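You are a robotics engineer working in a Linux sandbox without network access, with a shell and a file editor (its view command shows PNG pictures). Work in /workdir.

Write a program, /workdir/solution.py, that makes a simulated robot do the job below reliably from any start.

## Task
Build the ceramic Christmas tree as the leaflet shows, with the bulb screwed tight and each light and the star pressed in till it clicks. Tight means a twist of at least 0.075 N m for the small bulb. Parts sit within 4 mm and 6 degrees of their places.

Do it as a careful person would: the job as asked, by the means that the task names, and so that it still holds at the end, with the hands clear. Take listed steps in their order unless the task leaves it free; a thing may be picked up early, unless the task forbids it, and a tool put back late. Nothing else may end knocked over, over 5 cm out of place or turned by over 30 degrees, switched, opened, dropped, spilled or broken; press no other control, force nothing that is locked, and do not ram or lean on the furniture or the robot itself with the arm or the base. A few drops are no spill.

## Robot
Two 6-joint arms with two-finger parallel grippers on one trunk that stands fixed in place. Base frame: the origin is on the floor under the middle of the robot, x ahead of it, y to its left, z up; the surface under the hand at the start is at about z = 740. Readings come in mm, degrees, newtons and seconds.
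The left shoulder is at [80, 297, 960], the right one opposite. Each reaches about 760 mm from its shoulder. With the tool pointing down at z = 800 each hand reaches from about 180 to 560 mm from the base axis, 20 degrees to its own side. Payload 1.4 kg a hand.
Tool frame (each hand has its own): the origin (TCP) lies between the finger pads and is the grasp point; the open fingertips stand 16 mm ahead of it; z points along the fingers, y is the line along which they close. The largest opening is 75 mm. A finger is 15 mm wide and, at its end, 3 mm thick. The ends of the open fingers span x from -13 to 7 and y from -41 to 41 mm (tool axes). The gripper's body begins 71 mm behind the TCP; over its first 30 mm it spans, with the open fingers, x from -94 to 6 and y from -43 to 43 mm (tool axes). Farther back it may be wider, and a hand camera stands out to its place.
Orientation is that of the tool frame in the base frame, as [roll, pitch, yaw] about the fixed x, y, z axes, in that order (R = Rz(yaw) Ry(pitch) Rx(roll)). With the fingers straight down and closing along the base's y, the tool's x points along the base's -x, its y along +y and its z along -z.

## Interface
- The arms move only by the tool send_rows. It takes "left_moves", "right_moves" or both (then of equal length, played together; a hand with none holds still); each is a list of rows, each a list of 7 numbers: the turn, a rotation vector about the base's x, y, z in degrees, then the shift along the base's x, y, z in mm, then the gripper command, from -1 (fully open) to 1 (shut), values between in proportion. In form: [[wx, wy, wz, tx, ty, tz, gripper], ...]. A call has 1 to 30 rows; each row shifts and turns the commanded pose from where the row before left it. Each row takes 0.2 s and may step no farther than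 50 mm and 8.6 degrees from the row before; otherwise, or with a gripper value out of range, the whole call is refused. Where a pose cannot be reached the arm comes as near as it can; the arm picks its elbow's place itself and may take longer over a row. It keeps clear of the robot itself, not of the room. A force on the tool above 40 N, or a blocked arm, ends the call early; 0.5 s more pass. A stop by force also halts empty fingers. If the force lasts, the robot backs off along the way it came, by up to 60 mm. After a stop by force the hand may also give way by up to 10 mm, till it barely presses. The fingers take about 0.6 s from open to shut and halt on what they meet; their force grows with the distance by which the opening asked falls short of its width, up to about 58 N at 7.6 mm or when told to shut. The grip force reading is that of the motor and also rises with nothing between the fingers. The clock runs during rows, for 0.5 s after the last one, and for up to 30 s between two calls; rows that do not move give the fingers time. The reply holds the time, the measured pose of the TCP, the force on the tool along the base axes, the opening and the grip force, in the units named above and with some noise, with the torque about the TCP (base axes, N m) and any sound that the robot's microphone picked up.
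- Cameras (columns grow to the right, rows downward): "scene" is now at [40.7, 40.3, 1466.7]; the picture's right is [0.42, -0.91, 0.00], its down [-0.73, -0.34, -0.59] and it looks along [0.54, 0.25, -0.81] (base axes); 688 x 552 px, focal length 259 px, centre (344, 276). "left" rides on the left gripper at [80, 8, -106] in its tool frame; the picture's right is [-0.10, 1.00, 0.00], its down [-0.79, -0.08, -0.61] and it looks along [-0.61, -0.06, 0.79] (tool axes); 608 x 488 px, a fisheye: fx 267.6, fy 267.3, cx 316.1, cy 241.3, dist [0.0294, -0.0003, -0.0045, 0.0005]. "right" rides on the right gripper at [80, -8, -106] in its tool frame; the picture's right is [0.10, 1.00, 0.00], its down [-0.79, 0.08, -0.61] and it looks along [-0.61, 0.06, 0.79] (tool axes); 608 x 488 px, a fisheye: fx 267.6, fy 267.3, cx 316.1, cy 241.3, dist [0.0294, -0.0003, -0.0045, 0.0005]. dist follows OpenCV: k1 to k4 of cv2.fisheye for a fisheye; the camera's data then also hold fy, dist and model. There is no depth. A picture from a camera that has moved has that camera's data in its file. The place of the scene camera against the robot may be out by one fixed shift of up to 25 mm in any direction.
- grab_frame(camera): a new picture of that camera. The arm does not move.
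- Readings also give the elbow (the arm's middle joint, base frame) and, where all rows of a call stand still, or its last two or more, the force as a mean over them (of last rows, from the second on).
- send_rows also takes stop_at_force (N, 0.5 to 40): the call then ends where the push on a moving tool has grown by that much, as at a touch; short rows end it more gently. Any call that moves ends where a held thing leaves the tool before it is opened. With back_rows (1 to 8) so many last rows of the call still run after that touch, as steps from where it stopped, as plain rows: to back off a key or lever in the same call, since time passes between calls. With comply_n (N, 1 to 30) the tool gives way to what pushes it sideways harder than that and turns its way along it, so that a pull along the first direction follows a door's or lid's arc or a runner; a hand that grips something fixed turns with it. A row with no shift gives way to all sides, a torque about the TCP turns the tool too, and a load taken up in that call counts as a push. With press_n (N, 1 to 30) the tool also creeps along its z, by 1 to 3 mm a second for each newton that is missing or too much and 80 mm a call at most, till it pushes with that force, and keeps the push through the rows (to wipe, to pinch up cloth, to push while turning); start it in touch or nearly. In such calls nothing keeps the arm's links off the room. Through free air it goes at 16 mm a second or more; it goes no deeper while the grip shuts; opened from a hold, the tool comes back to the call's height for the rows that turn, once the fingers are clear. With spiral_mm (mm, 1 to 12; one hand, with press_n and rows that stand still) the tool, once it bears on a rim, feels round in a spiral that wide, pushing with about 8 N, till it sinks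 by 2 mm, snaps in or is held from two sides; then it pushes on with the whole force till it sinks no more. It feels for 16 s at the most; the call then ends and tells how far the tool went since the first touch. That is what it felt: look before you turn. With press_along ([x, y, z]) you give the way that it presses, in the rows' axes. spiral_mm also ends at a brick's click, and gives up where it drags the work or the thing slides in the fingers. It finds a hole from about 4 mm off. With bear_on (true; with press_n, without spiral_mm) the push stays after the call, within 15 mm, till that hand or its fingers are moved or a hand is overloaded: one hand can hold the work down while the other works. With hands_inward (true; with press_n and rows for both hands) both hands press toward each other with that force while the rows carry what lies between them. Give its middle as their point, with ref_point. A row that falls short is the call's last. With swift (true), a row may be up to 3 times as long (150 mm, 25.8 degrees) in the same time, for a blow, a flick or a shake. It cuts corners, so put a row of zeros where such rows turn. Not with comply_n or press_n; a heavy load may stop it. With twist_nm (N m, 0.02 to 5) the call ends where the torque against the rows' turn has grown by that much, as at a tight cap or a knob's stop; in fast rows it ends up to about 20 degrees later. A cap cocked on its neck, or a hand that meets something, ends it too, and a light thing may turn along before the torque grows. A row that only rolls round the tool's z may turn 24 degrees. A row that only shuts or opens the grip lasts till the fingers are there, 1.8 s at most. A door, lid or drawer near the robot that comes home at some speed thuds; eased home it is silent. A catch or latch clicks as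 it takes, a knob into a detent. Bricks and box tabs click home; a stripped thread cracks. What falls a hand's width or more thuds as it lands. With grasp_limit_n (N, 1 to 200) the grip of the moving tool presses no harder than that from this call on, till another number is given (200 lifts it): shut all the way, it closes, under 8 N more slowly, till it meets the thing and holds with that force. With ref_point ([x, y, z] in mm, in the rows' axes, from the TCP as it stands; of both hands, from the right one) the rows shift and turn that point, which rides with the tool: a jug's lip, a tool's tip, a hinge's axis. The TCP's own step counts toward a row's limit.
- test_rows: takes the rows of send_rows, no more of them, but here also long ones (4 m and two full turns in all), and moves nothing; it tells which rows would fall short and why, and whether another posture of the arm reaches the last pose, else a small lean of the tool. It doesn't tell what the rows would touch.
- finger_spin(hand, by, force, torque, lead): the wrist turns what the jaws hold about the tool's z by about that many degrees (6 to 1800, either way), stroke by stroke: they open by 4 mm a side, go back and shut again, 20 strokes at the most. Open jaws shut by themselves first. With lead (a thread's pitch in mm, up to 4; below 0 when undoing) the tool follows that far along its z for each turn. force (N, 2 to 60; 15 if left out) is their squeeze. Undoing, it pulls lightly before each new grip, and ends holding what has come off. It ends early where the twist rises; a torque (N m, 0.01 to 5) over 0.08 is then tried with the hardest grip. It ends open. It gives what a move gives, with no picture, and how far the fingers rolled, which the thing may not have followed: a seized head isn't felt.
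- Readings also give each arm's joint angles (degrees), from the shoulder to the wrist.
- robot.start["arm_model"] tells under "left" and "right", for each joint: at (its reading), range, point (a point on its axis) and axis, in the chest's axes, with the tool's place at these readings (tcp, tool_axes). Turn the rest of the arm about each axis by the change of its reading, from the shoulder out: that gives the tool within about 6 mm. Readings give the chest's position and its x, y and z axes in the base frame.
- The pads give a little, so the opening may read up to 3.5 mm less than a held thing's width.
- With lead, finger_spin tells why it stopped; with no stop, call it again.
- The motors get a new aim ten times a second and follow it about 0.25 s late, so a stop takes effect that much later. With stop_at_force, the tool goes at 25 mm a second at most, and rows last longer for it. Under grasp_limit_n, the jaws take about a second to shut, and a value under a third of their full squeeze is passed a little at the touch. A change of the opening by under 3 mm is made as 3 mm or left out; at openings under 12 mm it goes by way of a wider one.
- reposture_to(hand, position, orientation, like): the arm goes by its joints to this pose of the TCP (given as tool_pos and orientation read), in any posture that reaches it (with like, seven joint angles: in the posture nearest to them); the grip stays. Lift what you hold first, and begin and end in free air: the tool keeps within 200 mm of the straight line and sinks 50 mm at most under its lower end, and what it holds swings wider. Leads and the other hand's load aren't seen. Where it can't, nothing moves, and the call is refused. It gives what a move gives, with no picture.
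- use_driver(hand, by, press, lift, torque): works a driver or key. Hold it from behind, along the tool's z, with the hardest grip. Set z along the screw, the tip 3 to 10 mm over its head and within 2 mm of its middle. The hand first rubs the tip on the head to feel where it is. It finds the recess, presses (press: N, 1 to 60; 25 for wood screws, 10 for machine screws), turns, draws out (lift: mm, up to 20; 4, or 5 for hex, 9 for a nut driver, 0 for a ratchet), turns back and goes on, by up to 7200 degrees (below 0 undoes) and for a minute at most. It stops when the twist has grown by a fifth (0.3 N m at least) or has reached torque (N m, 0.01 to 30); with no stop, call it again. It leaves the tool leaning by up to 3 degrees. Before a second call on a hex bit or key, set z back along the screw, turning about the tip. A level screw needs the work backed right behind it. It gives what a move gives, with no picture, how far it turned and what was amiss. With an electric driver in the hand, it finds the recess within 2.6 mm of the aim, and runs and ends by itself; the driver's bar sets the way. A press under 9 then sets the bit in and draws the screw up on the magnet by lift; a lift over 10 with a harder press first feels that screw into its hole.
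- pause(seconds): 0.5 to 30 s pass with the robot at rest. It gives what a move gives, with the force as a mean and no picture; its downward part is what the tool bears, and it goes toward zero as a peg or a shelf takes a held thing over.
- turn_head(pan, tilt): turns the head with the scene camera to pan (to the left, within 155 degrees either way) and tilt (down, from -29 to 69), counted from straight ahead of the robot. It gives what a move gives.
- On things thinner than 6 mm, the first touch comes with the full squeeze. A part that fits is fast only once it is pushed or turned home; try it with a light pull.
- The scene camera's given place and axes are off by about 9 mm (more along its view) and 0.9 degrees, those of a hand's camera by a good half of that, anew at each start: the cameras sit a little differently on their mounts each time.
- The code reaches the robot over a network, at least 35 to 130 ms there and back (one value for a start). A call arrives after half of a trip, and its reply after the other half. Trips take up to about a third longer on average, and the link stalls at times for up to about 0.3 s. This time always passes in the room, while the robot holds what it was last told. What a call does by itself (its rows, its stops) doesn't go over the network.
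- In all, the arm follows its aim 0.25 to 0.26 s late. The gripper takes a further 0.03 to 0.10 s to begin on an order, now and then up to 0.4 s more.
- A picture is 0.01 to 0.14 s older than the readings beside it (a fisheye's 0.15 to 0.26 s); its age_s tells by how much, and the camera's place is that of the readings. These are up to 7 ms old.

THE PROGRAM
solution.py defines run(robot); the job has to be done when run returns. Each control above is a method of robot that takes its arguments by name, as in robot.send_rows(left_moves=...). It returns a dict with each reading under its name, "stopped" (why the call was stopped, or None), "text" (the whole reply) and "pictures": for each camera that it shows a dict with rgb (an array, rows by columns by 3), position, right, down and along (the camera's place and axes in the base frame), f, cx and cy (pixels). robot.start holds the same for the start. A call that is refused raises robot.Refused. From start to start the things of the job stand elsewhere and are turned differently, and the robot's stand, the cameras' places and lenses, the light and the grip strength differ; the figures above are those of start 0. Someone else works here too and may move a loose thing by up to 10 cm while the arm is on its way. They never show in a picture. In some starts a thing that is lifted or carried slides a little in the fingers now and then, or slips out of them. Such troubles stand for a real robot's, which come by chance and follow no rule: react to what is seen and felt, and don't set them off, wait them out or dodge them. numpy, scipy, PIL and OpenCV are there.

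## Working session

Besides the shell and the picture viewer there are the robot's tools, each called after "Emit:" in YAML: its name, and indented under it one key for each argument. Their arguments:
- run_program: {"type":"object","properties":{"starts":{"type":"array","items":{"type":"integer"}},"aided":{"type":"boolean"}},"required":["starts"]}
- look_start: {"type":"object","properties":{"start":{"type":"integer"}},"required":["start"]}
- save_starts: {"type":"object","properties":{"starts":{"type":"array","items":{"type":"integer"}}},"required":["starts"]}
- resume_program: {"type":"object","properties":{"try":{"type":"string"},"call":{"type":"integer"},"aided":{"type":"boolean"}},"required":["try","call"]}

Start 0 reads:
time_s: 0.0
left_tool_pos: [294.8, 266.0, 969.1]
left_orientation: [179.6, 0.4, 179.4]
left_ft_force: [0.2, -0.5, 1.0]
left_wrist_torque: [-0.02, 0.02, -0.05]
left_finger_gap: 74.9
left_finger_force: 0.0
left_joint angles: [7.3, 1.6, 0.0, 105.4, 72.6, 90.5, 6.8]
left_elbow: [86.9, 296.1, 1223.9]
right_tool_pos: [303.0, -380.8, 967.3]
right_orientation: [-179.7, -0.7, 179.4]
right_ft_force: [0.7, -0.3, 0.0]
right_wrist_torque: [-0.01, 0.01, -0.01]
right_finger_gap: 74.9
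right_finger_force: 0.1
right_joint angles: [-15.5, 6.3, 0.0, 101.0, 73.3, 90.5, -14.9]
right_elbow: [107.1, -313.0, 1222.1]
chest position: [-0.0, -0.0, 960.0]
chest axes: [[1.0, -0.0002, 0.0], [0.0002, 1.0, 0.0], [0.0, 0.0, 1.0]]
head pan, tilt: [24.9, 53.8]
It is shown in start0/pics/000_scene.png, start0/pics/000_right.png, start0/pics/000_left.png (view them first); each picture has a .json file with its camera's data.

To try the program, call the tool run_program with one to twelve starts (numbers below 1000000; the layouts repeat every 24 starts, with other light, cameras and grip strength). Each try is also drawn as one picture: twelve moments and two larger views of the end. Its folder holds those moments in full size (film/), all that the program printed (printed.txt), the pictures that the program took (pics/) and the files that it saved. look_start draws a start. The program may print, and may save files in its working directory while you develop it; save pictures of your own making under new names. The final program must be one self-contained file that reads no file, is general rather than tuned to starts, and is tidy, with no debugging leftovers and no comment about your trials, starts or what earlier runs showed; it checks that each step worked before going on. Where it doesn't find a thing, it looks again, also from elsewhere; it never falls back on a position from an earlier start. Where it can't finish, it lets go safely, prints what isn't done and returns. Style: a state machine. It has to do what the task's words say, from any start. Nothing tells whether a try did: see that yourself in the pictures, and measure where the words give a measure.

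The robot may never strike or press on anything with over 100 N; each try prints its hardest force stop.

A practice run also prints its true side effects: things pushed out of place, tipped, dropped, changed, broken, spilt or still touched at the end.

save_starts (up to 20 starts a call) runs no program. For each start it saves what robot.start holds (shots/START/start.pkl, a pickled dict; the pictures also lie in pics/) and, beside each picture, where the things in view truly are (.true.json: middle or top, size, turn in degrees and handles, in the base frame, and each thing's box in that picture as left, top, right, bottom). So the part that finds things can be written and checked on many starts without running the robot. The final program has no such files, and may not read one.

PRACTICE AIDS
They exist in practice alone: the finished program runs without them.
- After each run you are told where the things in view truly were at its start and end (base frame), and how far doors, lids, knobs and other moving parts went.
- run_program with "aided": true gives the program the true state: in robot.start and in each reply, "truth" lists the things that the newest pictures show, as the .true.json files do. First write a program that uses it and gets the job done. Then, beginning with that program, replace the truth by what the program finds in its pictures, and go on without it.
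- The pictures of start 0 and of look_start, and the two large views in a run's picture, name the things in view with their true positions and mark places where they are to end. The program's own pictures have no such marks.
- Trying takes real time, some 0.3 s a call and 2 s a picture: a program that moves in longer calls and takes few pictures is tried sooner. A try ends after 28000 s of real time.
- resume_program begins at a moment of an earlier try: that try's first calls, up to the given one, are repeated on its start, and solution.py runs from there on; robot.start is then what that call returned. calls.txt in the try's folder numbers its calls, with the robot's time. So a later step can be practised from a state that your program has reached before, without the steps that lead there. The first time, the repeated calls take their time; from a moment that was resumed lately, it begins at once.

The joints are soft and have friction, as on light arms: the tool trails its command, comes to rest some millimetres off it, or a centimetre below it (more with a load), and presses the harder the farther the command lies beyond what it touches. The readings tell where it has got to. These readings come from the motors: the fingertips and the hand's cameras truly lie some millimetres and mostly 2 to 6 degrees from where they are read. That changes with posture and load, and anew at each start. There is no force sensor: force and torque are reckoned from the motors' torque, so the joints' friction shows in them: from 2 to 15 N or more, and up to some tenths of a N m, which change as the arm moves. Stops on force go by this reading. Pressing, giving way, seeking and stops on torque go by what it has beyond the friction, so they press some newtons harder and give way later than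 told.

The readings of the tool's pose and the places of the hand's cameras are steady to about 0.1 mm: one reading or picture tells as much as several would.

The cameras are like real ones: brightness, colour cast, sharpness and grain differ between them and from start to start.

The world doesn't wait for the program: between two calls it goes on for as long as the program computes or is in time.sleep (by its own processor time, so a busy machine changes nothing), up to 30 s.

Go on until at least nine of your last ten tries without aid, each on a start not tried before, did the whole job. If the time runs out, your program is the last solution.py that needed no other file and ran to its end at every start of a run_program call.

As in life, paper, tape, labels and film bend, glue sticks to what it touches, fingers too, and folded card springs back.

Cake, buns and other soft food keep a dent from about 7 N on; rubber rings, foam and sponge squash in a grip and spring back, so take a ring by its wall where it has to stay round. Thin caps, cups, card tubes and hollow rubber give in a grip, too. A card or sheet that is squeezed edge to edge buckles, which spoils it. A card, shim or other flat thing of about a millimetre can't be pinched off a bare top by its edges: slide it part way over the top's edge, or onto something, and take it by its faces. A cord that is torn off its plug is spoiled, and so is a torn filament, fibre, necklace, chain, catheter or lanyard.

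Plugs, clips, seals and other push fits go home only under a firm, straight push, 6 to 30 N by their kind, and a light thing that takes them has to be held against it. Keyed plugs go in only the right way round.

```bash
cd /workdir; ls -laR . | head -50; nproc; free -g; python3 -c "import cv2, numpy, scipy; print(cv2.__version__, numpy.__version__, scipy.__version__)"; for f in start0/pics/*.json; do echo $f; cat $f; echo; done
```

```text
.:
total 16
drwxr-xr-x  4 agent agent 4096 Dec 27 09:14 .
drwxr-xr-x 22 root  root  4096 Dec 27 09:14 ..
drwxr-xr-x  2 agent agent 4096 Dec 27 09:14 pics
drwxr-xr-x  3 agent agent 4096 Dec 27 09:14 start0

./pics:
total 8
drwxr-xr-x 2 agent agent 4096 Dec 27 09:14 .
drwxr-xr-x 4 agent agent 4096 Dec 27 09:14 ..

./start0:
total 12
drwxr-xr-x 3 agent agent 4096 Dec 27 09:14 .
drwxr-xr-x 4 agent agent 4096 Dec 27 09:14 ..
drwxr-xr-x 2 agent agent 4096 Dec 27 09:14 pics

./start0/pics:
total 1216
drwxr-xr-x 2 agent agent   4096 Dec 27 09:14 .
drwxr-xr-x 3 agent agent   4096 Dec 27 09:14 ..
-rw-r--r-- 1 agent agent    273 Jan  1  1970 000_left.json
-rw-r--r-- 1 agent agent 406444 Jan  1  1970 000_left.png
-rw-r--r-- 1 agent agent    274 Jan  1  1970 000_right.json
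-rw-r--r-- 1 agent agent 342337 Jan  1  1970 000_right.png
-rw-r--r-- 1 agent agent    191 Jan  1  1970 000_scene.json
-rw-r--r-- 1 agent agent 467734 Jan  1  1970 000_scene.png
2
               total        used        free      shared  buff/cache   available
Mem:               3           0           3           0           0           3
Swap:              0           0           0
4.12.0 2.3.5 1.16.1
start0/pics/000_left.json
{"position": [215.0, 273.4, 1074.3], "right": [0.1074, 0.9942, 0.008], "down": [0.7815, -0.0894, 0.6174], "along": [0.6145, -0.0601, -0.7866], "f": 267.6, "cx": 316.1, "cy": 241.3, "fy": 267.3, "dist": [0.0294, -0.0003, -0.0045, 0.0005], "model": "fisheye", "age_s": 0.196}
start0/pics/000_right.json
{"position": [225.6, -387.5, 1073.5], "right": [-0.0867, 0.9962, -0.0053], "down": [0.7948, 0.0723, 0.6026], "along": [0.6006, 0.048, -0.7981], "f": 267.6, "cx": 316.1, "cy": 241.3, "fy": 267.3, "dist": [0.0294, -0.0003, -0.0045, 0.0005], "model": "fisheye", "age_s": 0.217}
start0/pics/000_scene.json
{"position": [40.7, 40.3, 1466.7], "right": [0.4212, -0.907, 0.0], "down": [-0.732, -0.3399, -0.5904], "along": [0.5355, 0.2487, -0.8071], "f": 259.4, "cx": 344.0, "cy": 276.0, "age_s": 0.02}
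```

View /workdir/start0/pics/000_scene.png

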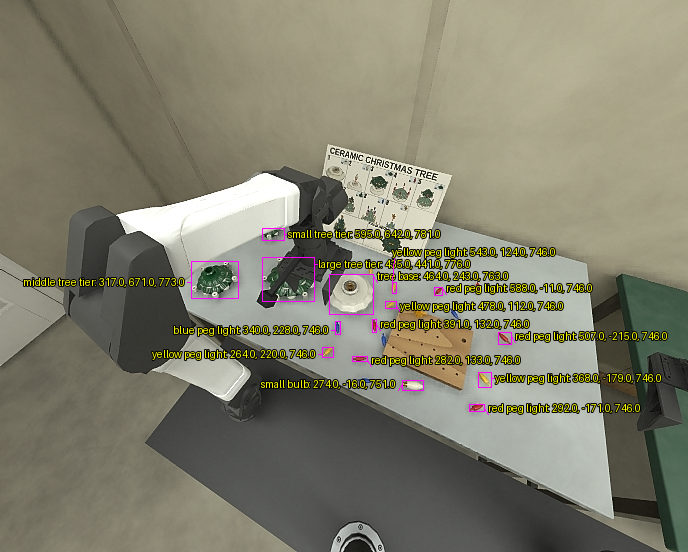

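View /workdir/start0/pics/000_right.png

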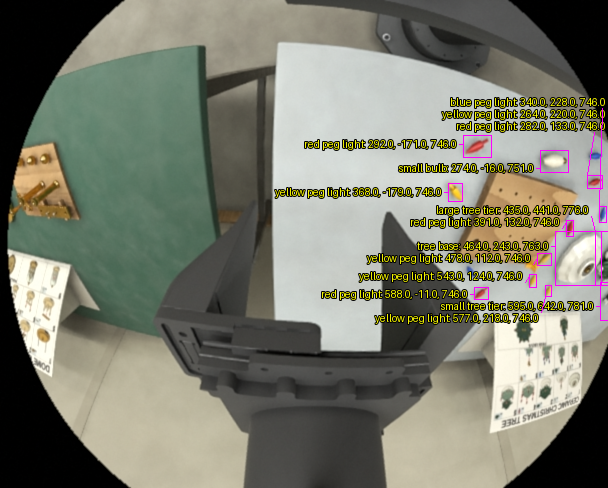

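View /workdir/start0/pics/000_left.png

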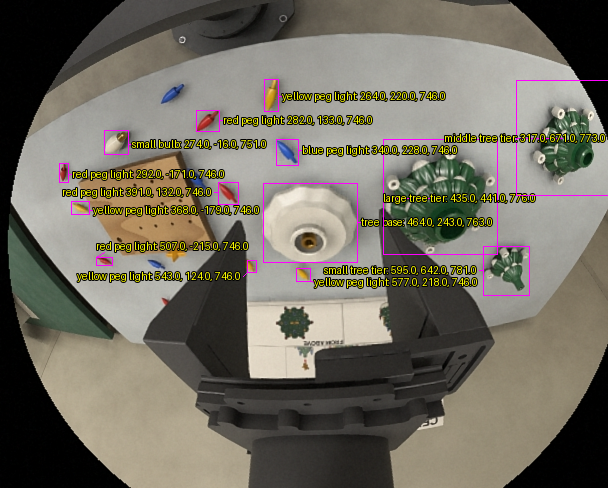

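Emit:
save_starts:
  starts: [0,1,2,3,4,5,6,7,8,9,10,11]

```text
shots/0: start.pkl, pics/000_scene.true.json, pics/000_right.true.json, pics/000_left.true.json
shots/1: start.pkl, pics/000_scene.true.json, pics/000_right.true.json, pics/000_left.true.json
shots/2: start.pkl, pics/000_scene.true.json, pics/000_right.true.json, pics/000_left.true.json
shots/3: start.pkl, pics/000_scene.true.json, pics/000_right.true.json, pics/000_left.true.json
shots/4: start.pkl, pics/000_scene.true.json, pics/000_right.true.json, pics/000_left.true.json
shots/5: start.pkl, pics/000_scene.true.json, pics/000_right.true.json, pics/000_left.true.json
shots/6: start.pkl, pics/000_scene.true.json, pics/000_right.true.json, pics/000_left.true.json
shots/7: start.pkl, pics/000_scene.true.json, pics/000_right.true.json, pics/000_left.true.json
shots/8: start.pkl, pics/000_scene.true.json, pics/000_right.true.json, pics/000_left.true.json
shots/9: start.pkl, pics/000_scene.true.json, pics/000_right.true.json, pics/000_left.true.json
shots/10: start.pkl, pics/000_scene.true.json, pics/000_right.true.json, pics/000_left.true.json
shots/11: start.pkl, pics/000_scene.true.json, pics/000_right.true.json, pics/000_left.true.json
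```

Emit:
look_start:
  start: 1

```text
time_s: 0.0
left_tool_pos: [354.1, 307.9, 969.4]
left_orientation: [179.5, 0.4, 179.3]
left_ft_force: [-0.4, 0.2, 0.3]
left_wrist_torque: [0.0, -0.03, -0.01]
left_finger_gap: 74.9
left_finger_force: 0.1
left_joint angles: [-1.0, 14.1, 0.0, 91.0, 74.5, 90.5, -1.7]
left_elbow: [145.0, 301.0, 1215.9]
right_tool_pos: [270.7, -34.8, 969.9]
right_orientation: [179.4, 0.0, -179.4]
right_ft_force: [-0.5, -0.3, -0.6]
right_wrist_torque: [0.0, -0.03, 0.01]
right_finger_gap: 74.9
right_finger_force: 0.0
right_joint angles: [46.0, 20.9, 0.0, 82.1, 76.6, 89.6, 45.4]
right_elbow: [139.0, -218.1, 1206.9]
chest position: [0.0, 0.0, 960.0]
chest axes: [[1.0, -0.0002, 0.0], [0.0002, 1.0, 0.0], [0.0, 0.0, 1.0]]
head pan, tilt: [20.3, 60.8]
pictures: runs/002_start1/pics/000_scene.png, runs/002_start1/pics/000_right.png, runs/002_start1/pics/000_left.png
```

```bash
cd /workdir; ls -R shots/0 runs; cat shots/0/pics/000_scene.true.json; echo; python3 -c "
import pickle
d=pickle.load(open('shots/0/start.pkl','rb'))
for k,v in d.items():
    if k=='pictures':
        for c,p in v.items(): print(c,{a:(b.shape if hasattr(b,'shape') else b) for a,b in p.items()})
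    else: print(k,repr(v))
"
```

```text
runs:
002_start1

runs/002_start1:
pics

runs/002_start1/pics:
000_left.json
000_left.png
000_right.json
000_right.png
000_scene.json
000_scene.png

shots/0:
pics
start.pkl

shots/0/pics:
000_left.json
000_left.png
000_left.true.json
000_right.json
000_right.png
000_right.true.json
000_scene.json
000_scene.png
000_scene.true.json
{"time_s": 0.0, "things": [{"name": "tree base", "centre": [464.0, 243.0, 763.0], "size": [144.0, 144.0, 47.0], "yaw": -87.0, "tilt": 0, "foot_top_z": [740.0, 787.0], "box": [329, 274, 373, 314]}, {"name": "large tree tier", "centre": [435.0, 441.0, 776.0], "size": [192.0, 168.0, 72.0], "yaw": -180.0, "tilt": 0, "foot_top_z": [740.0, 812.0], "box": [262, 257, 314, 301]}, {"name": "middle tree tier", "centre": [317.0, 671.0, 773.0], "size": [135.0, 142.0, 66.0], "yaw": 151.0, "tilt": 0, "foot_top_z": [740.0, 806.0], "box": [191, 261, 238, 298]}, {"name": "small tree tier", "centre": [595.0, 642.0, 781.0], "size": [106.0, 106.0, 82.0], "yaw": -55.0, "tilt": 0, "foot_top_z": [740.0, 822.0], "box": [262, 228, 284, 240]}, {"name": "small bulb", "centre": [274.0, -16.0, 751.0], "size": [22.0, 22.0, 51.0], "yaw": -138.0, "tilt": 94, "foot_top_z": [736.0, 765.0], "box": [402, 380, 423, 390]}, {"name": "red peg light", "centre": [292.0, -171.0, 746.0], "size": [12.0, 12.0, 40.0], "yaw": -46.0, "tilt": 90, "foot_top_z": [740.0, 752.0], "box": [469, 404, 484, 411]}, {"name": "red peg light", "centre": [588.0, -11.0, 746.0], "size": [12.0, 12.0, 40.0], "yaw": -21.0, "tilt": 90, "foot_top_z": [740.0, 752.0], "box": [434, 287, 442, 295]}, {"name": "red peg light", "centre": [282.0, 133.0, 746.0], "size": [12.0, 12.0, 40.0], "yaw": -61.0, "tilt": 90, "foot_top_z": [740.0, 752.0], "box": [352, 356, 367, 361]}, {"name":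 "red peg light", "centre": [391.0, 132.0, 746.0], "size": [12.0, 12.0, 40.0], "yaw": -155.0, "tilt": 90, "foot_top_z": [740.0, 752.0], "box": [372, 319, 376, 332]}, {"name": "red peg light", "centre": [507.0, -215.0, 746.0], "size": [12.0, 12.0, 40.0], "yaw": 58.0, "tilt": 90, "foot_top_z": [740.0, 752.0], "box": [498, 332, 511, 344]}, {"name": "yellow peg light", "centre": [264.0, 220.0, 746.0], "size": [12.0, 12.0, 40.0], "yaw": -22.0, "tilt": 90, "foot_top_z": [740.0, 752.0], "box": [322, 347, 333, 357]}, {"name": "yellow peg light", "centre": [577.0, 218.0, 746.0], "size": [12.0, 12.0, 40.0], "yaw": -156.0, "tilt": 90, "foot_top_z": [740.0, 752.0]}, {"name": "yellow peg light", "centre": [478.0, 112.0, 746.0], "size": [12.0, 12.0, 40.0], "yaw": 149.0, "tilt": 90, "foot_top_z": [740.0, 752.0], "box": [385, 301, 396, 308]}, {"name": "yellow peg light", "centre": [368.0, -179.0, 746.0], "size": [12.0, 12.0, 40.0], "yaw": 52.0, "tilt": 90, "foot_top_z": [740.0, 752.0], "box": [478, 372, 491, 387]}, {"name": "yellow peg light", "centre": [543.0, 124.0, 746.0], "size": [12.0, 12.0, 40.0], "yaw": -164.0, "tilt": 90, "foot_top_z": [740.0, 752.0], "box": [392, 282, 396, 293]}, {"name": "blue peg light", "centre": [340.0, 228.0, 746.0], "size": [12.0, 12.0, 40.0], "yaw": -150.0, "tilt": 90, "foot_top_z": [740.0, 752.0], "box": [335, 321, 340, 334]}]}
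stopped None
text 'time_s: 0.0\nleft_tool_pos: [294.8, 266.0, 969.1]\nleft_orientation: [179.6, 0.4, 179.4]\nleft_ft_force: [0.2, -0.5, 1.0]\nleft_wrist_torque: [-0.02, 0.02, -0.05]\nleft_finger_gap: 74.9\nleft_finger_force: 0.0\nleft_joint angles: [7.3, 1.6, 0.0, 105.4, 72.6, 90.5, 6.8]\nleft_elbow: [86.9, 296.1, 1223.9]\nright_tool_pos: [303.0, -380.8, 967.3]\nright_orientation: [-179.7, -0.7, 179.4]\nright_ft_force: [0.7, -0.3, 0.0]\nright_wrist_torque: [-0.01, 0.01, -0.01]\nright_finger_gap: 74.9\nright_finger_force: 0.1\nright_joint angles: [-15.5, 6.3, 0.0, 101.0, 73.3, 90.5, -14.9]\nright_elbow: [107.1, -313.0, 1222.1]\nchest position: [-0.0, -0.0, 960.0]\nchest axes: [[1.0, -0.0002, 0.0], [0.0002, 1.0, 0.0], [0.0, 0.0, 1.0]]\nhead pan, tilt: [24.9, 53.8]'
time_s 0.0
left_tool_pos [294.8, 266.0, 969.1]
left_orientation [179.6, 0.4, 179.4]
left_ft_force [0.2, -0.5, 1.0]
left_wrist_torque [-0.02, 0.02, -0.05]
left_finger_gap 74.9
left_finger_force 0.0
left_joint angles [7.3, 1.6, 0.0, 105.4, 72.6, 90.5, 6.8]
left_elbow [86.9, 296.1, 1223.9]
right_tool_pos [303.0, -380.8, 967.3]
right_orientation [-179.7, -0.7, 179.4]
right_ft_force [0.7, -0.3, 0.0]
right_wrist_torque [-0.01, 0.01, -0.01]
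right_finger_gap 74.9
right_finger_force 0.1
right_joint angles [-15.5, 6.3, 0.0, 101.0, 73.3, 90.5, -14.9]
right_elbow [107.1, -313.0, 1222.1]
chest position [-0.0, -0.0, 960.0]
chest axes [[1.0, -0.0002, 0.0], [0.0002, 1.0, 0.0], [0.0, 0.0, 1.0]]
head pan, tilt [24.9, 53.8]
scene {'position': (3,), 'right': (3,), 'down': (3,), 'along': (3,), 'f': 259.4, 'cx': 344.0, 'cy': 276.0, 'age_s': 0.02, 'rgb': (552, 688, 3)}
right {'position': (3,), 'right': (3,), 'down': (3,), 'along': (3,), 'f': 267.6, 'cx': 316.1, 'cy': 241.3, 'fy': 267.3, 'dist': (4,), 'model': 'fisheye', 'age_s': 0.217, 'rgb': (488, 608, 3)}
left {'position': (3,), 'right': (3,), 'down': (3,), 'along': (3,), 'f': 267.6, 'cx': 316.1, 'cy': 241.3, 'fy': 267.3, 'dist': (4,), 'model': 'fisheye', 'age_s': 0.196, 'rgb': (488, 608, 3)}
arm_model {'left': {'at': [7.34, 1.61, 0.0, 105.36, 72.65, 90.5, 6.8], 'range': [[-148.0, 173.0], [-88.0, 118.0], [0.0, 0.0], [2.0, 175.0], [-88.0, 88.0], [2.0, 178.0], [-118.0, 118.0]], 'point': [[60.0, 300.0, -40.9], [79.8, 297.4, 0.0], [79.8, 297.4, 0.0], [87.2, 296.5, 263.9], [337.0, 264.3, 249.8], [376.7, 259.2, 176.0], [337.7, 264.5, 140.5]], 'axis': [[0.0, 0.0, -1.0], [0.1278, 0.9918, 0.0], [0.0, 0.0, 0.0], [0.1278, 0.9918, 0.0], [0.1278, 0.9918, 0.0], [0.9918, -0.1278, 0.0066], [-0.0077, -0.0077, 0.9999]], 'slides': [False, False, False, False, False, False, False], 'tcp': [294.8, 266.0, 9.1], 'tool_axes': [[-0.9999, 0.0094, -0.0076], [0.0093, 0.9999, 0.0078], [0.0077, 0.0077, -0.9999]]}, 'right': {'at': [-15.53, 6.26, 0.0, 101.01, 73.28, 90.5, -14.93], 'range': [[-148.0, 173.0], [-88.0, 118.0], [0.0, 0.0], [2.0, 175.0], [-88.0, 88.0], [2.0, 178.0], [-118.0, 118.0]], 'point': [[60.0, -300.0, -40.9], [79.3, -305.3, 0.0], [79.3, -305.3, 0.0], [107.0, -313.0, 262.4], [349.6, -380.4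, 247.0], [387.0, -390.9, 172.6], [348.5, -380.5, 137.7]], 'axis': [[0.0, 0.0, 1.0], [0.2677, 0.9635, 0.0], [0.0, 0.0, 0.0], [0.2677, 0.9635, 0.0], [0.2677, 0.9635, 0.0], [-0.9635, 0.2677, 0.0096], [-0.0115, -0.0058, -0.9999]], 'slides': [False, False, False, False, False, False, False], 'tcp': [303.0, -380.8, 7.2], 'tool_axes': [[-0.9999, 0.0104, 0.0115], [0.0104, 0.9999, -0.0059], [-0.0115, -0.0058, -0.9999]]}}
```

View /workdir/runs/002_start1/pics/000_scene.png

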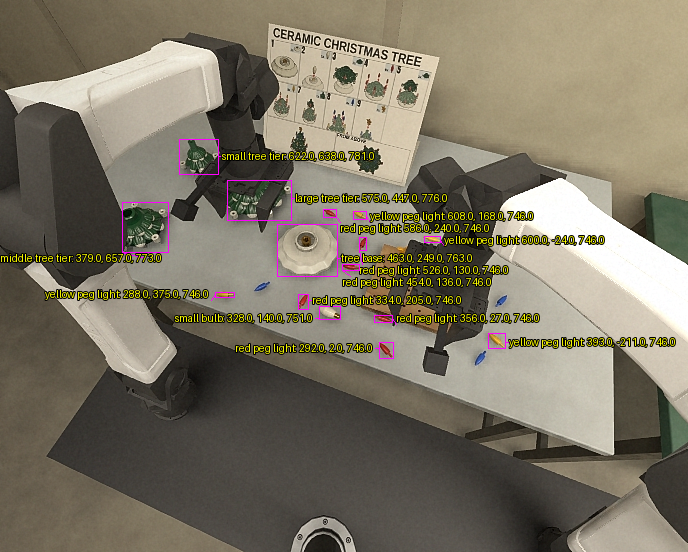

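```bash
cd /workdir; for i in 0 1 2 3 4 5 6 7 8 9 10 11; do python3 -c "
import json
d=json.load(open('shots/$i/pics/000_scene.json'));print($i,d)
d=json.load(open('shots/$i/pics/000_left.json'));print('   ',d['f'],d['cx'],d['cy'],d['dist'])
"; done
python3 -c "
from PIL import Image
ims=[Image.open(f'shots/{i}/pics/000_scene.png') for i in range(12)]
print([im.size for im in ims])
for k in range(2):
    W=Image.new('RGB',(688*3,552*2))
    for j in range(6): W.paste(ims[k*6+j],((j%3)*688,(j//3)*552))
    W.save(f'/tmp/m{k}.png')
"
```

```text
0 {'position': [40.7, 40.3, 1466.7], 'right': [0.4212, -0.907, 0.0], 'down': [-0.732, -0.3399, -0.5904], 'along': [0.5355, 0.2487, -0.8071], 'f': 259.4, 'cx': 344.0, 'cy': 276.0, 'age_s': 0.02}
    267.6 316.1 241.3 [0.0294, -0.0003, -0.0045, 0.0005]
1 {'position': [33.0, 29.2, 1455.7], 'right': [0.346, -0.9382, 0.0], 'down': [-0.8186, -0.3019, -0.4886], 'along': [0.4584, 0.1691, -0.8725], 'f': 349.0, 'cx': 344.0, 'cy': 276.0, 'age_s': 0.106}
    267.6 316.1 241.3 [0.0294, -0.0003, -0.0045, 0.0005]
2 {'position': [31.7, 32.3, 1455.7], 'right': [0.3826, -0.9239, 0.0], 'down': [-0.8065, -0.334, -0.4879], 'along': [0.4507, 0.1867, -0.8729], 'f': 303.0, 'cx': 344.0, 'cy': 276.0, 'age_s': 0.031}
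    267.6 316.1 241.3 [0.0294, -0.0003, -0.0045, 0.0005]
3 {'position': [33.1, 22.9, 1454.2], 'right': [0.2784, -0.9605, 0.0], 'down': [-0.8468, -0.2454, -0.4719], 'along': [0.4532, 0.1314, -0.8817], 'f': 262.8, 'cx': 344.0, 'cy': 276.0, 'age_s': 0.045}
    267.6 316.1 241.3 [0.0294, -0.0003, -0.0045, 0.0005]
4 {'position': [26.4, 31.0, 1451.4], 'right': [0.3937, -0.9192, 0.0], 'down': [-0.825, -0.3533, -0.4411], 'along': [0.4055, 0.1737, -0.8974], 'f': 277.9, 'cx': 344.0, 'cy': 276.0, 'age_s': 0.035}
    267.6 316.1 241.3 [0.0294, -0.0003, -0.0045, 0.0005]
5 {'position': [32.9, 22.5, 1453.9], 'right': [0.2748, -0.9615, 0.0], 'down': [-0.849, -0.2427, -0.4695], 'along': [0.4514, 0.129, -0.883], 'f': 338.6, 'cx': 344.0, 'cy': 276.0, 'age_s': 0.093}
    267.6 316.1 241.3 [0.0294, -0.0003, -0.0045, 0.0005]
6 {'position': [37.3, 15.4, 1456.1], 'right': [0.1813, -0.9834, 0.0], 'down': [-0.8558, -0.1578, -0.4927], 'along': [0.4845, 0.0893, -0.8702], 'f': 265.4, 'cx': 344.0, 'cy': 276.0, 'age_s': 0.04}
    267.6 316.1 241.3 [0.0294, -0.0003, -0.0045, 0.0005]
7 {'position': [31.3, 29.9, 1454.5], 'right': [0.3608, -0.9326, 0.0], 'down': [-0.8201, -0.3173, -0.4762], 'along': [0.4441, 0.1718, -0.8793], 'f': 266.3, 'cx': 344.0, 'cy': 276.0, 'age_s': 0.041}
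    267.6 316.1 241.3 [0.0294, -0.0003, -0.0045, 0.0005]
8 {'position': [48.9, 15.7, 1467.3], 'right': [0.1637, -0.9865, 0.0], 'down': [-0.7924, -0.1315, -0.5956], 'along': [0.5876, 0.0975, -0.8033], 'f': 345.4, 'cx': 344.0, 'cy': 276.0, 'age_s': 0.041}
    267.6 316.1 241.3 [0.0294, -0.0003, -0.0045, 0.0005]
9 {'position': [41.3, 13.8, 1459.3], 'right': [0.1562, -0.9877, 0.0], 'down': [-0.8408, -0.133, -0.5248], 'along': [0.5183, 0.082, -0.8512], 'f': 305.8, 'cx': 344.0, 'cy': 276.0, 'age_s': 0.032}
    267.6 316.1 241.3 [0.0294, -0.0003, -0.0045, 0.0005]
10 {'position': [37.4, 32.0, 1460.3], 'right': [0.3574, -0.934, 0.0], 'down': [-0.7898, -0.3022, -0.5338], 'along': [0.4986, 0.1908, -0.8456], 'f': 311.8, 'cx': 344.0, 'cy': 276.0, 'age_s': 0.093}
    267.6 316.1 241.3 [0.0294, -0.0003, -0.0045, 0.0005]
11 {'position': [34.4, 23.1, 1455.2], 'right': [0.2758, -0.9612, 0.0], 'down': [-0.8414, -0.2415, -0.4834], 'along': [0.4647, 0.1333, -0.8754], 'f': 296.8, 'cx': 344.0, 'cy': 276.0, 'age_s': 0.109}
    267.6 316.1 241.3 [0.0294, -0.0003, -0.0045, 0.0005]
[(688, 552), (688, 552), (688, 552), (688, 552), (688, 552), (688, 552), (688, 552), (688, 552), (688, 552), (688, 552), (688, 552), (688, 552)]
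```

View /tmp/m0.png

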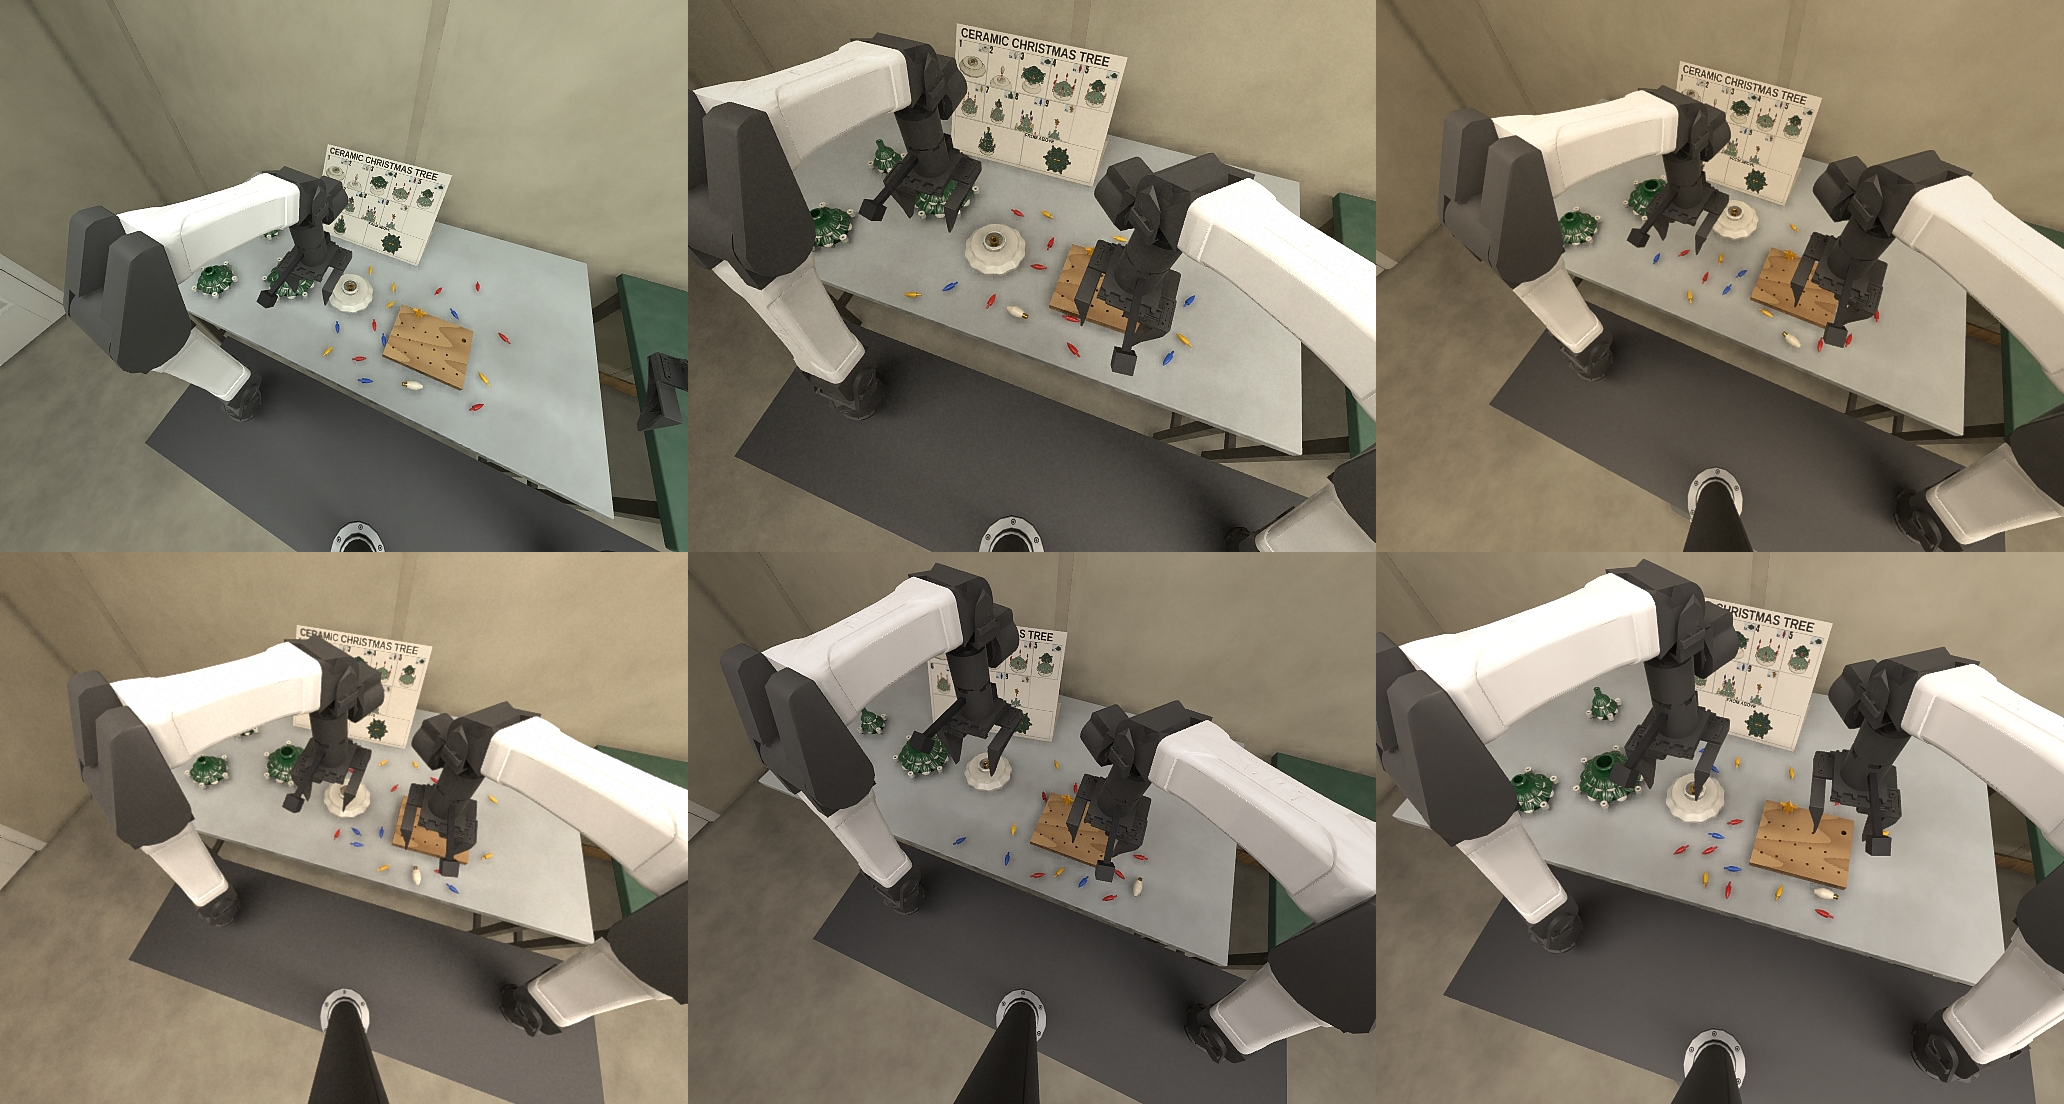

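View /tmp/m1.png

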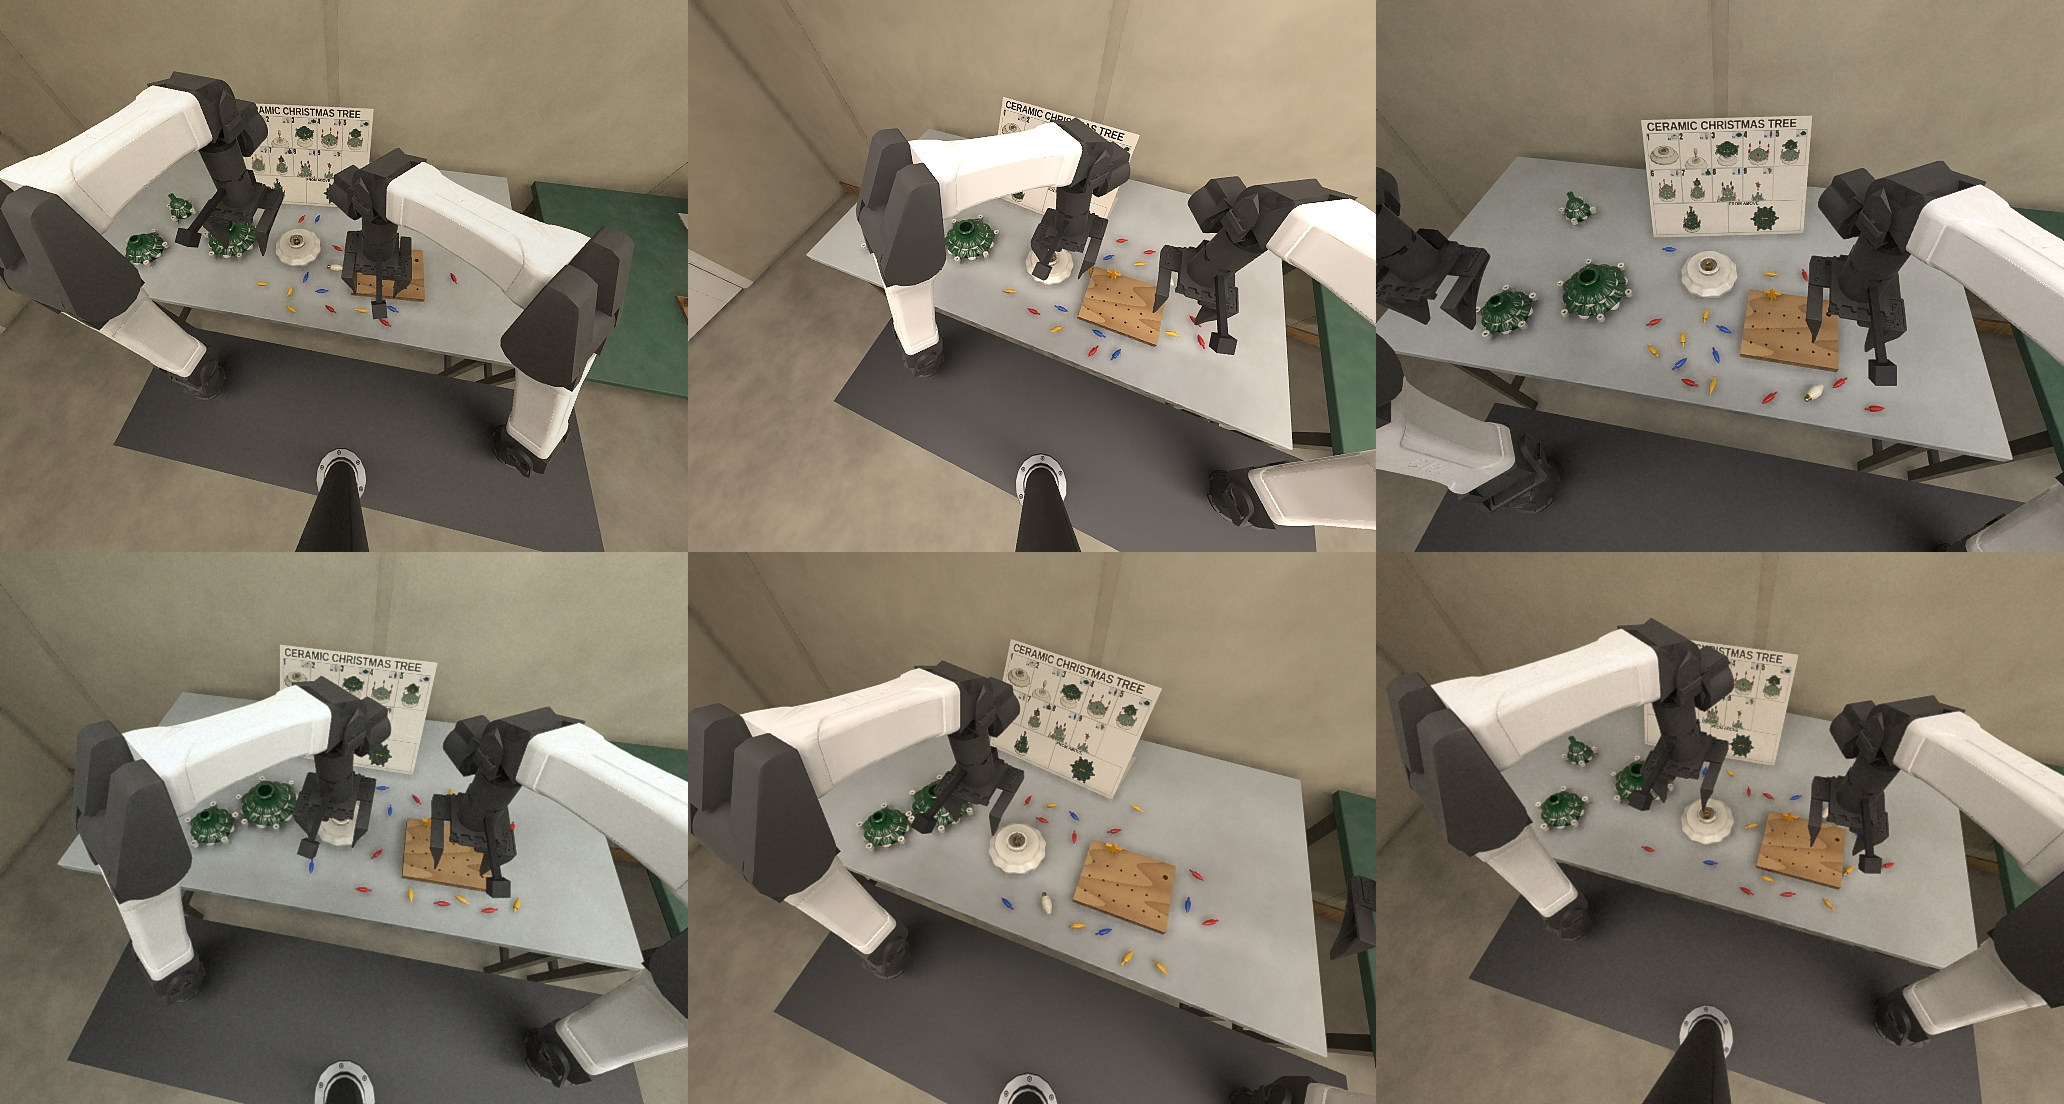

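Emit:
save_starts:
  starts: [12,13,14,15,16,17,18,19,20,21,22,23]

```text
shots/12: start.pkl, pics/000_scene.true.json, pics/000_right.true.json, pics/000_left.true.json
shots/13: start.pkl, pics/000_scene.true.json, pics/000_right.true.json, pics/000_left.true.json
shots/14: start.pkl, pics/000_scene.true.json, pics/000_right.true.json, pics/000_left.true.json
shots/15: start.pkl, pics/000_scene.true.json, pics/000_right.true.json, pics/000_left.true.json
shots/16: start.pkl, pics/000_scene.true.json, pics/000_right.true.json, pics/000_left.true.json
shots/17: start.pkl, pics/000_scene.true.json, pics/000_right.true.json, pics/000_left.true.json
shots/18: start.pkl, pics/000_scene.true.json, pics/000_right.true.json, pics/000_left.true.json
shots/19: start.pkl, pics/000_scene.true.json, pics/000_right.true.json, pics/000_left.true.json
shots/20: start.pkl, pics/000_scene.true.json, pics/000_right.true.json, pics/000_left.true.json
shots/21: start.pkl, pics/000_scene.true.json, pics/000_right.true.json, pics/000_left.true.json
shots/22: start.pkl, pics/000_scene.true.json, pics/000_right.true.json, pics/000_left.true.json
shots/23: start.pkl, pics/000_scene.true.json, pics/000_right.true.json, pics/000_left.true.json
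```

```bash
cd /workdir; cat > /tmp/st.py <<'E'
import json,collections,numpy as np,pickle
allt=collections.defaultdict(list)
for i in range(24):
    seen={}
    for c in ['scene','left','right']:
        try: d=json.load(open(f'shots/{i}/pics/000_{c}.true.json'))
        except: continue
        for t in d['things']:
            seen[(t['name'],tuple(t['centre']))]=t
    cnt=collections.Counter(k[0] for k in seen)
    s=pickle.load(open(f'shots/{i}/start.pkl','rb'))
    print(i,dict((k.split()[0]+k.split()[-1][0],v) for k,v in cnt.items()),s['left_tool_pos'],s['right_tool_pos'])
    for k,t in seen.items(): allt[k[0]].append(t)
for n,l in allt.items():
    c=np.array([t['centre'] for t in l]); print(n,len(l),c.min(0),c.max(0),set(tuple(t['size']) for t in l),set(t['tilt'] for t in l), set(k for t in l for k in t))
    if len(l)<30: print('   yaw',[int(t['yaw']) for t in l])
E
python3 /tmp/st.py
```

```text
0 {'treeb': 1, 'larget': 1, 'middlet': 1, 'smallt': 1, 'smallb': 1, 'redl': 5, 'yellowl': 5, 'bluel': 1} [294.8, 266.0, 969.1] [303.0, -380.8, 967.3]
1 {'treeb': 1, 'larget': 1, 'middlet': 1, 'smallt': 1, 'smallb': 1, 'redl': 6, 'yellowl': 5} [354.1, 307.9, 969.4] [270.7, -34.8, 969.9]
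2 {'treeb': 1, 'larget': 1, 'middlet': 1, 'smallt': 1, 'smallb': 1, 'redl': 6, 'yellowl': 5} [318.2, 236.9, 969.2] [269.8, -52.4, 995.4]
3 {'treeb': 1, 'larget': 1, 'middlet': 1, 'smallt': 1, 'smallb': 1, 'redl': 6, 'yellowl': 5} [302.9, 145.0, 994.7] [267.3, -65.0, 968.7]
4 {'treeb': 1, 'larget': 1, 'middlet': 1, 'smallt': 1, 'smallb': 1, 'redl': 6, 'yellowl': 5} [317.5, 240.4, 1028.8] [272.0, -28.1, 970.1]
5 {'treeb': 1, 'larget': 1, 'middlet': 1, 'smallt': 1, 'smallb': 1, 'redl': 6, 'yellowl': 5} [292.7, 161.2, 1018.3] [319.2, -102.6, 968.7]
6 {'treeb': 1, 'larget': 1, 'middlet': 1, 'smallt': 1, 'smallb': 1, 'redl': 6, 'yellowl': 5} [300.9, 258.7, 1023.2] [272.9, -2.1, 969.5]
7 {'treeb': 1, 'larget': 1, 'middlet': 1, 'smallt': 1, 'smallb': 1, 'redl': 6, 'yellowl': 5} [318.8, 100.1, 969.5] [303.5, -140.0, 969.6]
8 {'treeb': 1, 'larget': 1, 'middlet': 1, 'smallt': 1, 'smallb': 1, 'redl': 6, 'yellowl': 5} [243.0, 480.5, 995.7] [309.6, -124.7, 997.3]
9 {'treeb': 1, 'larget': 1, 'middlet': 1, 'smallt': 1, 'smallb': 1, 'redl': 6, 'yellowl': 5} [323.3, 88.7, 969.6] [305.0, -135.8, 969.6]
10 {'treeb': 1, 'larget': 1, 'middlet': 1, 'smallt': 1, 'smallb': 1, 'redl': 6, 'yellowl': 5} [312.0, 244.8, 969.2] [295.2, -398.9, 967.4]
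11 {'treeb': 1, 'larget': 1, 'middlet': 1, 'smallt': 1, 'smallb': 1, 'redl': 6, 'yellowl': 5} [298.7, 148.4, 1007.8] [303.0, -140.8, 969.4]
12 {'treeb': 1, 'larget': 1, 'middlet': 1, 'smallt': 1, 'smallb': 1, 'redl': 6, 'yellowl': 5} [349.1, 184.7, 969.9] [255.8, -95.2, 1001.8]
13 {'treeb': 1, 'larget': 1, 'middlet': 1, 'smallt': 1, 'smallb': 1, 'redl': 6, 'yellowl': 5} [304.0, 252.3, 1008.6] [272.0, -25.6, 968.9]
14 {'treeb': 1, 'larget': 1, 'middlet': 1, 'smallt': 1, 'smallb': 1, 'redl': 6, 'yellowl': 5} [321.1, 233.0, 969.3] [323.4, -88.1, 969.9]
15 {'treeb': 1, 'larget': 1, 'middlet': 1, 'smallt': 1, 'smallb': 1, 'redl': 6, 'yellowl': 5} [315.7, 114.5, 968.6] [324.5, -225.9, 968.4]
16 {'treeb': 1, 'larget': 1, 'middlet': 1, 'smallt': 1, 'smallb': 1, 'redl': 6, 'yellowl': 5} [345.4, 239.0, 1009.5] [273.3, -25.4, 968.8]
17 {'treeb': 1, 'larget': 1, 'middlet': 1, 'smallt': 1, 'smallb': 1, 'redl': 5, 'yellowl': 5, 'bluel': 1} [325.0, 326.8, 969.4] [303.6, -383.9, 966.0]
18 {'treeb': 1, 'larget': 1, 'middlet': 1, 'smallt': 1, 'smallb': 1, 'redl': 6, 'yellowl': 5} [324.0, 226.0, 969.5] [275.6, -435.5, 968.7]
19 {'treeb': 1, 'larget': 1, 'middlet': 1, 'smallt': 1, 'smallb': 1, 'redl': 6, 'yellowl': 5} [312.2, 124.1, 969.6] [256.2, -97.7, 1010.8]
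20 {'treeb': 1, 'larget': 1, 'middlet': 1, 'smallt': 1, 'smallb': 1, 'redl': 6, 'yellowl': 5} [342.9, 199.1, 968.5] [323.3, -88.9, 968.9]
21 {'treeb': 1, 'larget': 1, 'middlet': 1, 'smallt': 1, 'smallb': 1, 'redl': 6, 'yellowl': 5} [312.4, 118.3, 969.4] [307.7, -129.2, 970.0]
22 {'treeb': 1, 'larget': 1, 'middlet': 1, 'smallt': 1, 'smallb': 1, 'redl': 6, 'yellowl': 5} [310.6, 247.5, 1027.9] [274.1, 5.2, 970.0]
23 {'treeb': 1, 'larget': 1, 'middlet': 1, 'smallt': 1, 'smallb': 1, 'redl': 6, 'yellowl': 5} [303.1, 140.0, 1008.9] [257.1, -91.4, 1024.8]
tree base 24 [398.  89. 763.] [592. 341. 763.] {(144.0, 144.0, 47.0)} {0} {'name', 'box', 'foot_top_z', 'size', 'yaw', 'centre', 'tilt'}
   yaw [-87, -85, -156, -90, 29, -90, -90, -44, 90, 90, 2, -168, 165, -88, 20, -90, -89, -81, -172, 164, -90, -3, 83, 87]
large tree tier 24 [403. 315. 776.] [609. 560. 776.] {(192.0, 168.0, 72.0)} {0} {'name', 'box', 'foot_top_z', 'size', 'yaw', 'centre', 'tilt'}
   yaw [-180, -7, -49, -36, 5, -45, -23, 4, -29, -30, -29, -29, -13, 179, -22, -17, 2, 8, -30, 178, 108, -7, 5, -37]
middle tree tier 24 [293. 439. 773.] [485. 784. 773.] {(135.0, 142.0, 66.0)} {0} {'name', 'box', 'foot_top_z', 'size', 'yaw', 'centre', 'tilt'}
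   yaw [151, -32, -38, 48, 96, -42, -141, -80, -44, -54, -36, -48, -28, 14, -49, -25, 83, -117, -148, -93, 177, -26, 93, 80]
small tree tier 24 [462. 491. 781.] [729. 795. 781.] {(106.0, 106.0, 82.0)} {0} {'name', 'box', 'foot_top_z', 'size', 'yaw', 'centre', 'tilt'}
   yaw [-55, 41, 121, -5, 155, -130, 176, 43, 101, 17, -117, -54, 30, 118, -97, 81, -41, -4, -19, -32, 83, -64, -35, -58]
small bulb 24 [ 250. -305.  751.] [665. 170. 751.] {(22.0, 22.0, 51.0)} {94} {'name', 'box', 'foot_top_z', 'size', 'yaw', 'centre', 'tilt'}
   yaw [-138, 146, -175, 130, -118, 154, -151, -130, -109, -125, 148, -141, -15, -178, -149, 104, -76, 159, -95, 138, -146, -170, -153, 107]
red peg light 142 [ 238. -353.  746.] [739. 383. 768.] {(12.0, 12.0, 40.0)} {0, 90} {'name', 'box', 'foot_top_z', 'size', 'yaw', 'centre', 'tilt'}
yellow peg light 120 [ 238. -357.  746.] [700. 424. 768.] {(12.0, 12.0, 40.0)} {0, 90} {'name', 'box', 'foot_top_z', 'size', 'yaw', 'centre', 'tilt'}
blue peg light 2 [340. 228. 746.] [359. 246. 746.] {(12.0, 12.0, 40.0)} {90} {'name', 'box', 'foot_top_z', 'size', 'yaw', 'centre', 'tilt'}
   yaw [-150, 108]
```

```bash
mkdir -p /workdir/dev; cd /workdir; cat > dev/exlib.py <<'E'
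import numpy as np, pickle, time
from scipy.spatial.transform import Rotation as Rot
def rpy(o): return Rot.from_euler('xyz',o,degrees=True).as_matrix()
def rv(v): return Rot.from_rotvec(np.radians(v)).as_matrix()
DOWN=np.diag([-1.,1.,-1.])
def tool(yaw=0,pitch=0,roll=0):
    return rv([0,0,yaw])@rv([0,-pitch,0])@rv([roll,0,0])@DOWN
class X:
    def __init__(s,robot):
        s.r=robot; s.last=robot.start; s.g={'left':-1,'right':-1}; s.log=[]; s.n=0
    def pose(s,h): return np.array(s.last[h+'_tool_pos'],float), rpy(s.last[h+'_orientation'])
    def rec(s,tag,r):
        s.last={**s.last,**r}; s.log.append((tag,{k:v for k,v in r.items() if k!='pictures'},{c:{a:b for a,b in p.items() if a!='rgb'} for c,p in (r.get('pictures') or {}).items()}))
        return r
    def rows(s,h,p,R,step=30,ang=6):
        p0,R0=s.pose(h); d=np.array(p)-p0; w=Rot.from_matrix(R@R0.T).as_rotvec(degrees=True)
        n=int(max(1,np.ceil(np.linalg.norm(d)/step),np.ceil(np.linalg.norm(w)/ang)))
        return [[*map(float,w/n),*map(float,d/n),s.g[h]]]*n
    def send(s,h,rows,**k):
        for i in range(0,len(rows),30):
            r=s.rec('send',s.r.send_rows(**{h+'_moves':rows[i:i+30]},**k))
            if r['stopped']: print('STOP',r['stopped']); break
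        return r
    def go(s,h,p,R,step=30,ang=6,**k):
        r=s.send(h,s.rows(h,p,R,step,ang),**k)
        p1,R1=s.pose(h)
        print('go',h,np.round(p,1),'err',np.round(p1-p,1),np.round(Rot.from_matrix(R1@R.T).as_rotvec(degrees=True),1),'F',r.get(h+'_ft_force'),'q',r.get(h+'_joint angles'),'t',r['time_s'])
        return r
    def grab(s,c):
        r=s.rec('grab',s.r.grab_frame(camera=c)); return r
    def save(s): pickle.dump(s.log,open('log.pkl','wb'))
E
cat dev/exlib.py > solution.py; cat >> solution.py <<'E'
def run(robot):
    x=X(robot)
    print(robot.start.get('truth'))
    print([a for a in dir(robot) if not a.startswith('_')])
    r=x.go('left',[400,250,1000],tool(0,30)); print(r['text']); print(r.keys())
    r=x.go('left',[400,250,1000],tool(0,30))
    r=x.grab('left'); print(r['text']); print(r.keys())
    x.go('left',[520,250,1020],tool(0,60)); x.grab('left')
    x.go('left',[600,250,1020],tool(0,65)); x.grab('left')
    x.go('left',[620,350,1000],tool(0,70)); x.grab('left')
    x.go('left',[620,150,1000],tool(0,70)); x.grab('left')
    x.go('left',[600,250,940],tool(0,65)); x.grab('left')
    x.go('left',[464,243,920],tool(0,0)); x.grab('left')
    x.go('left',[464,243,830],tool(0,0)); x.grab('left')
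    x.go('left',[464,243,920],tool(0,0))
    x.go('left',[435,441,900],tool(0,0)); x.grab('left')
    x.go('left',[317,671,900],tool(30,0)); x.grab('left')
    x.go('left',[560,620,900],tool(30,0)); x.grab('left')
    x.grab('scene')
    x.go('right',[400,0,900],tool(0,0)); x.grab('right')
    x.save()
E
```

```text
(no output)
```

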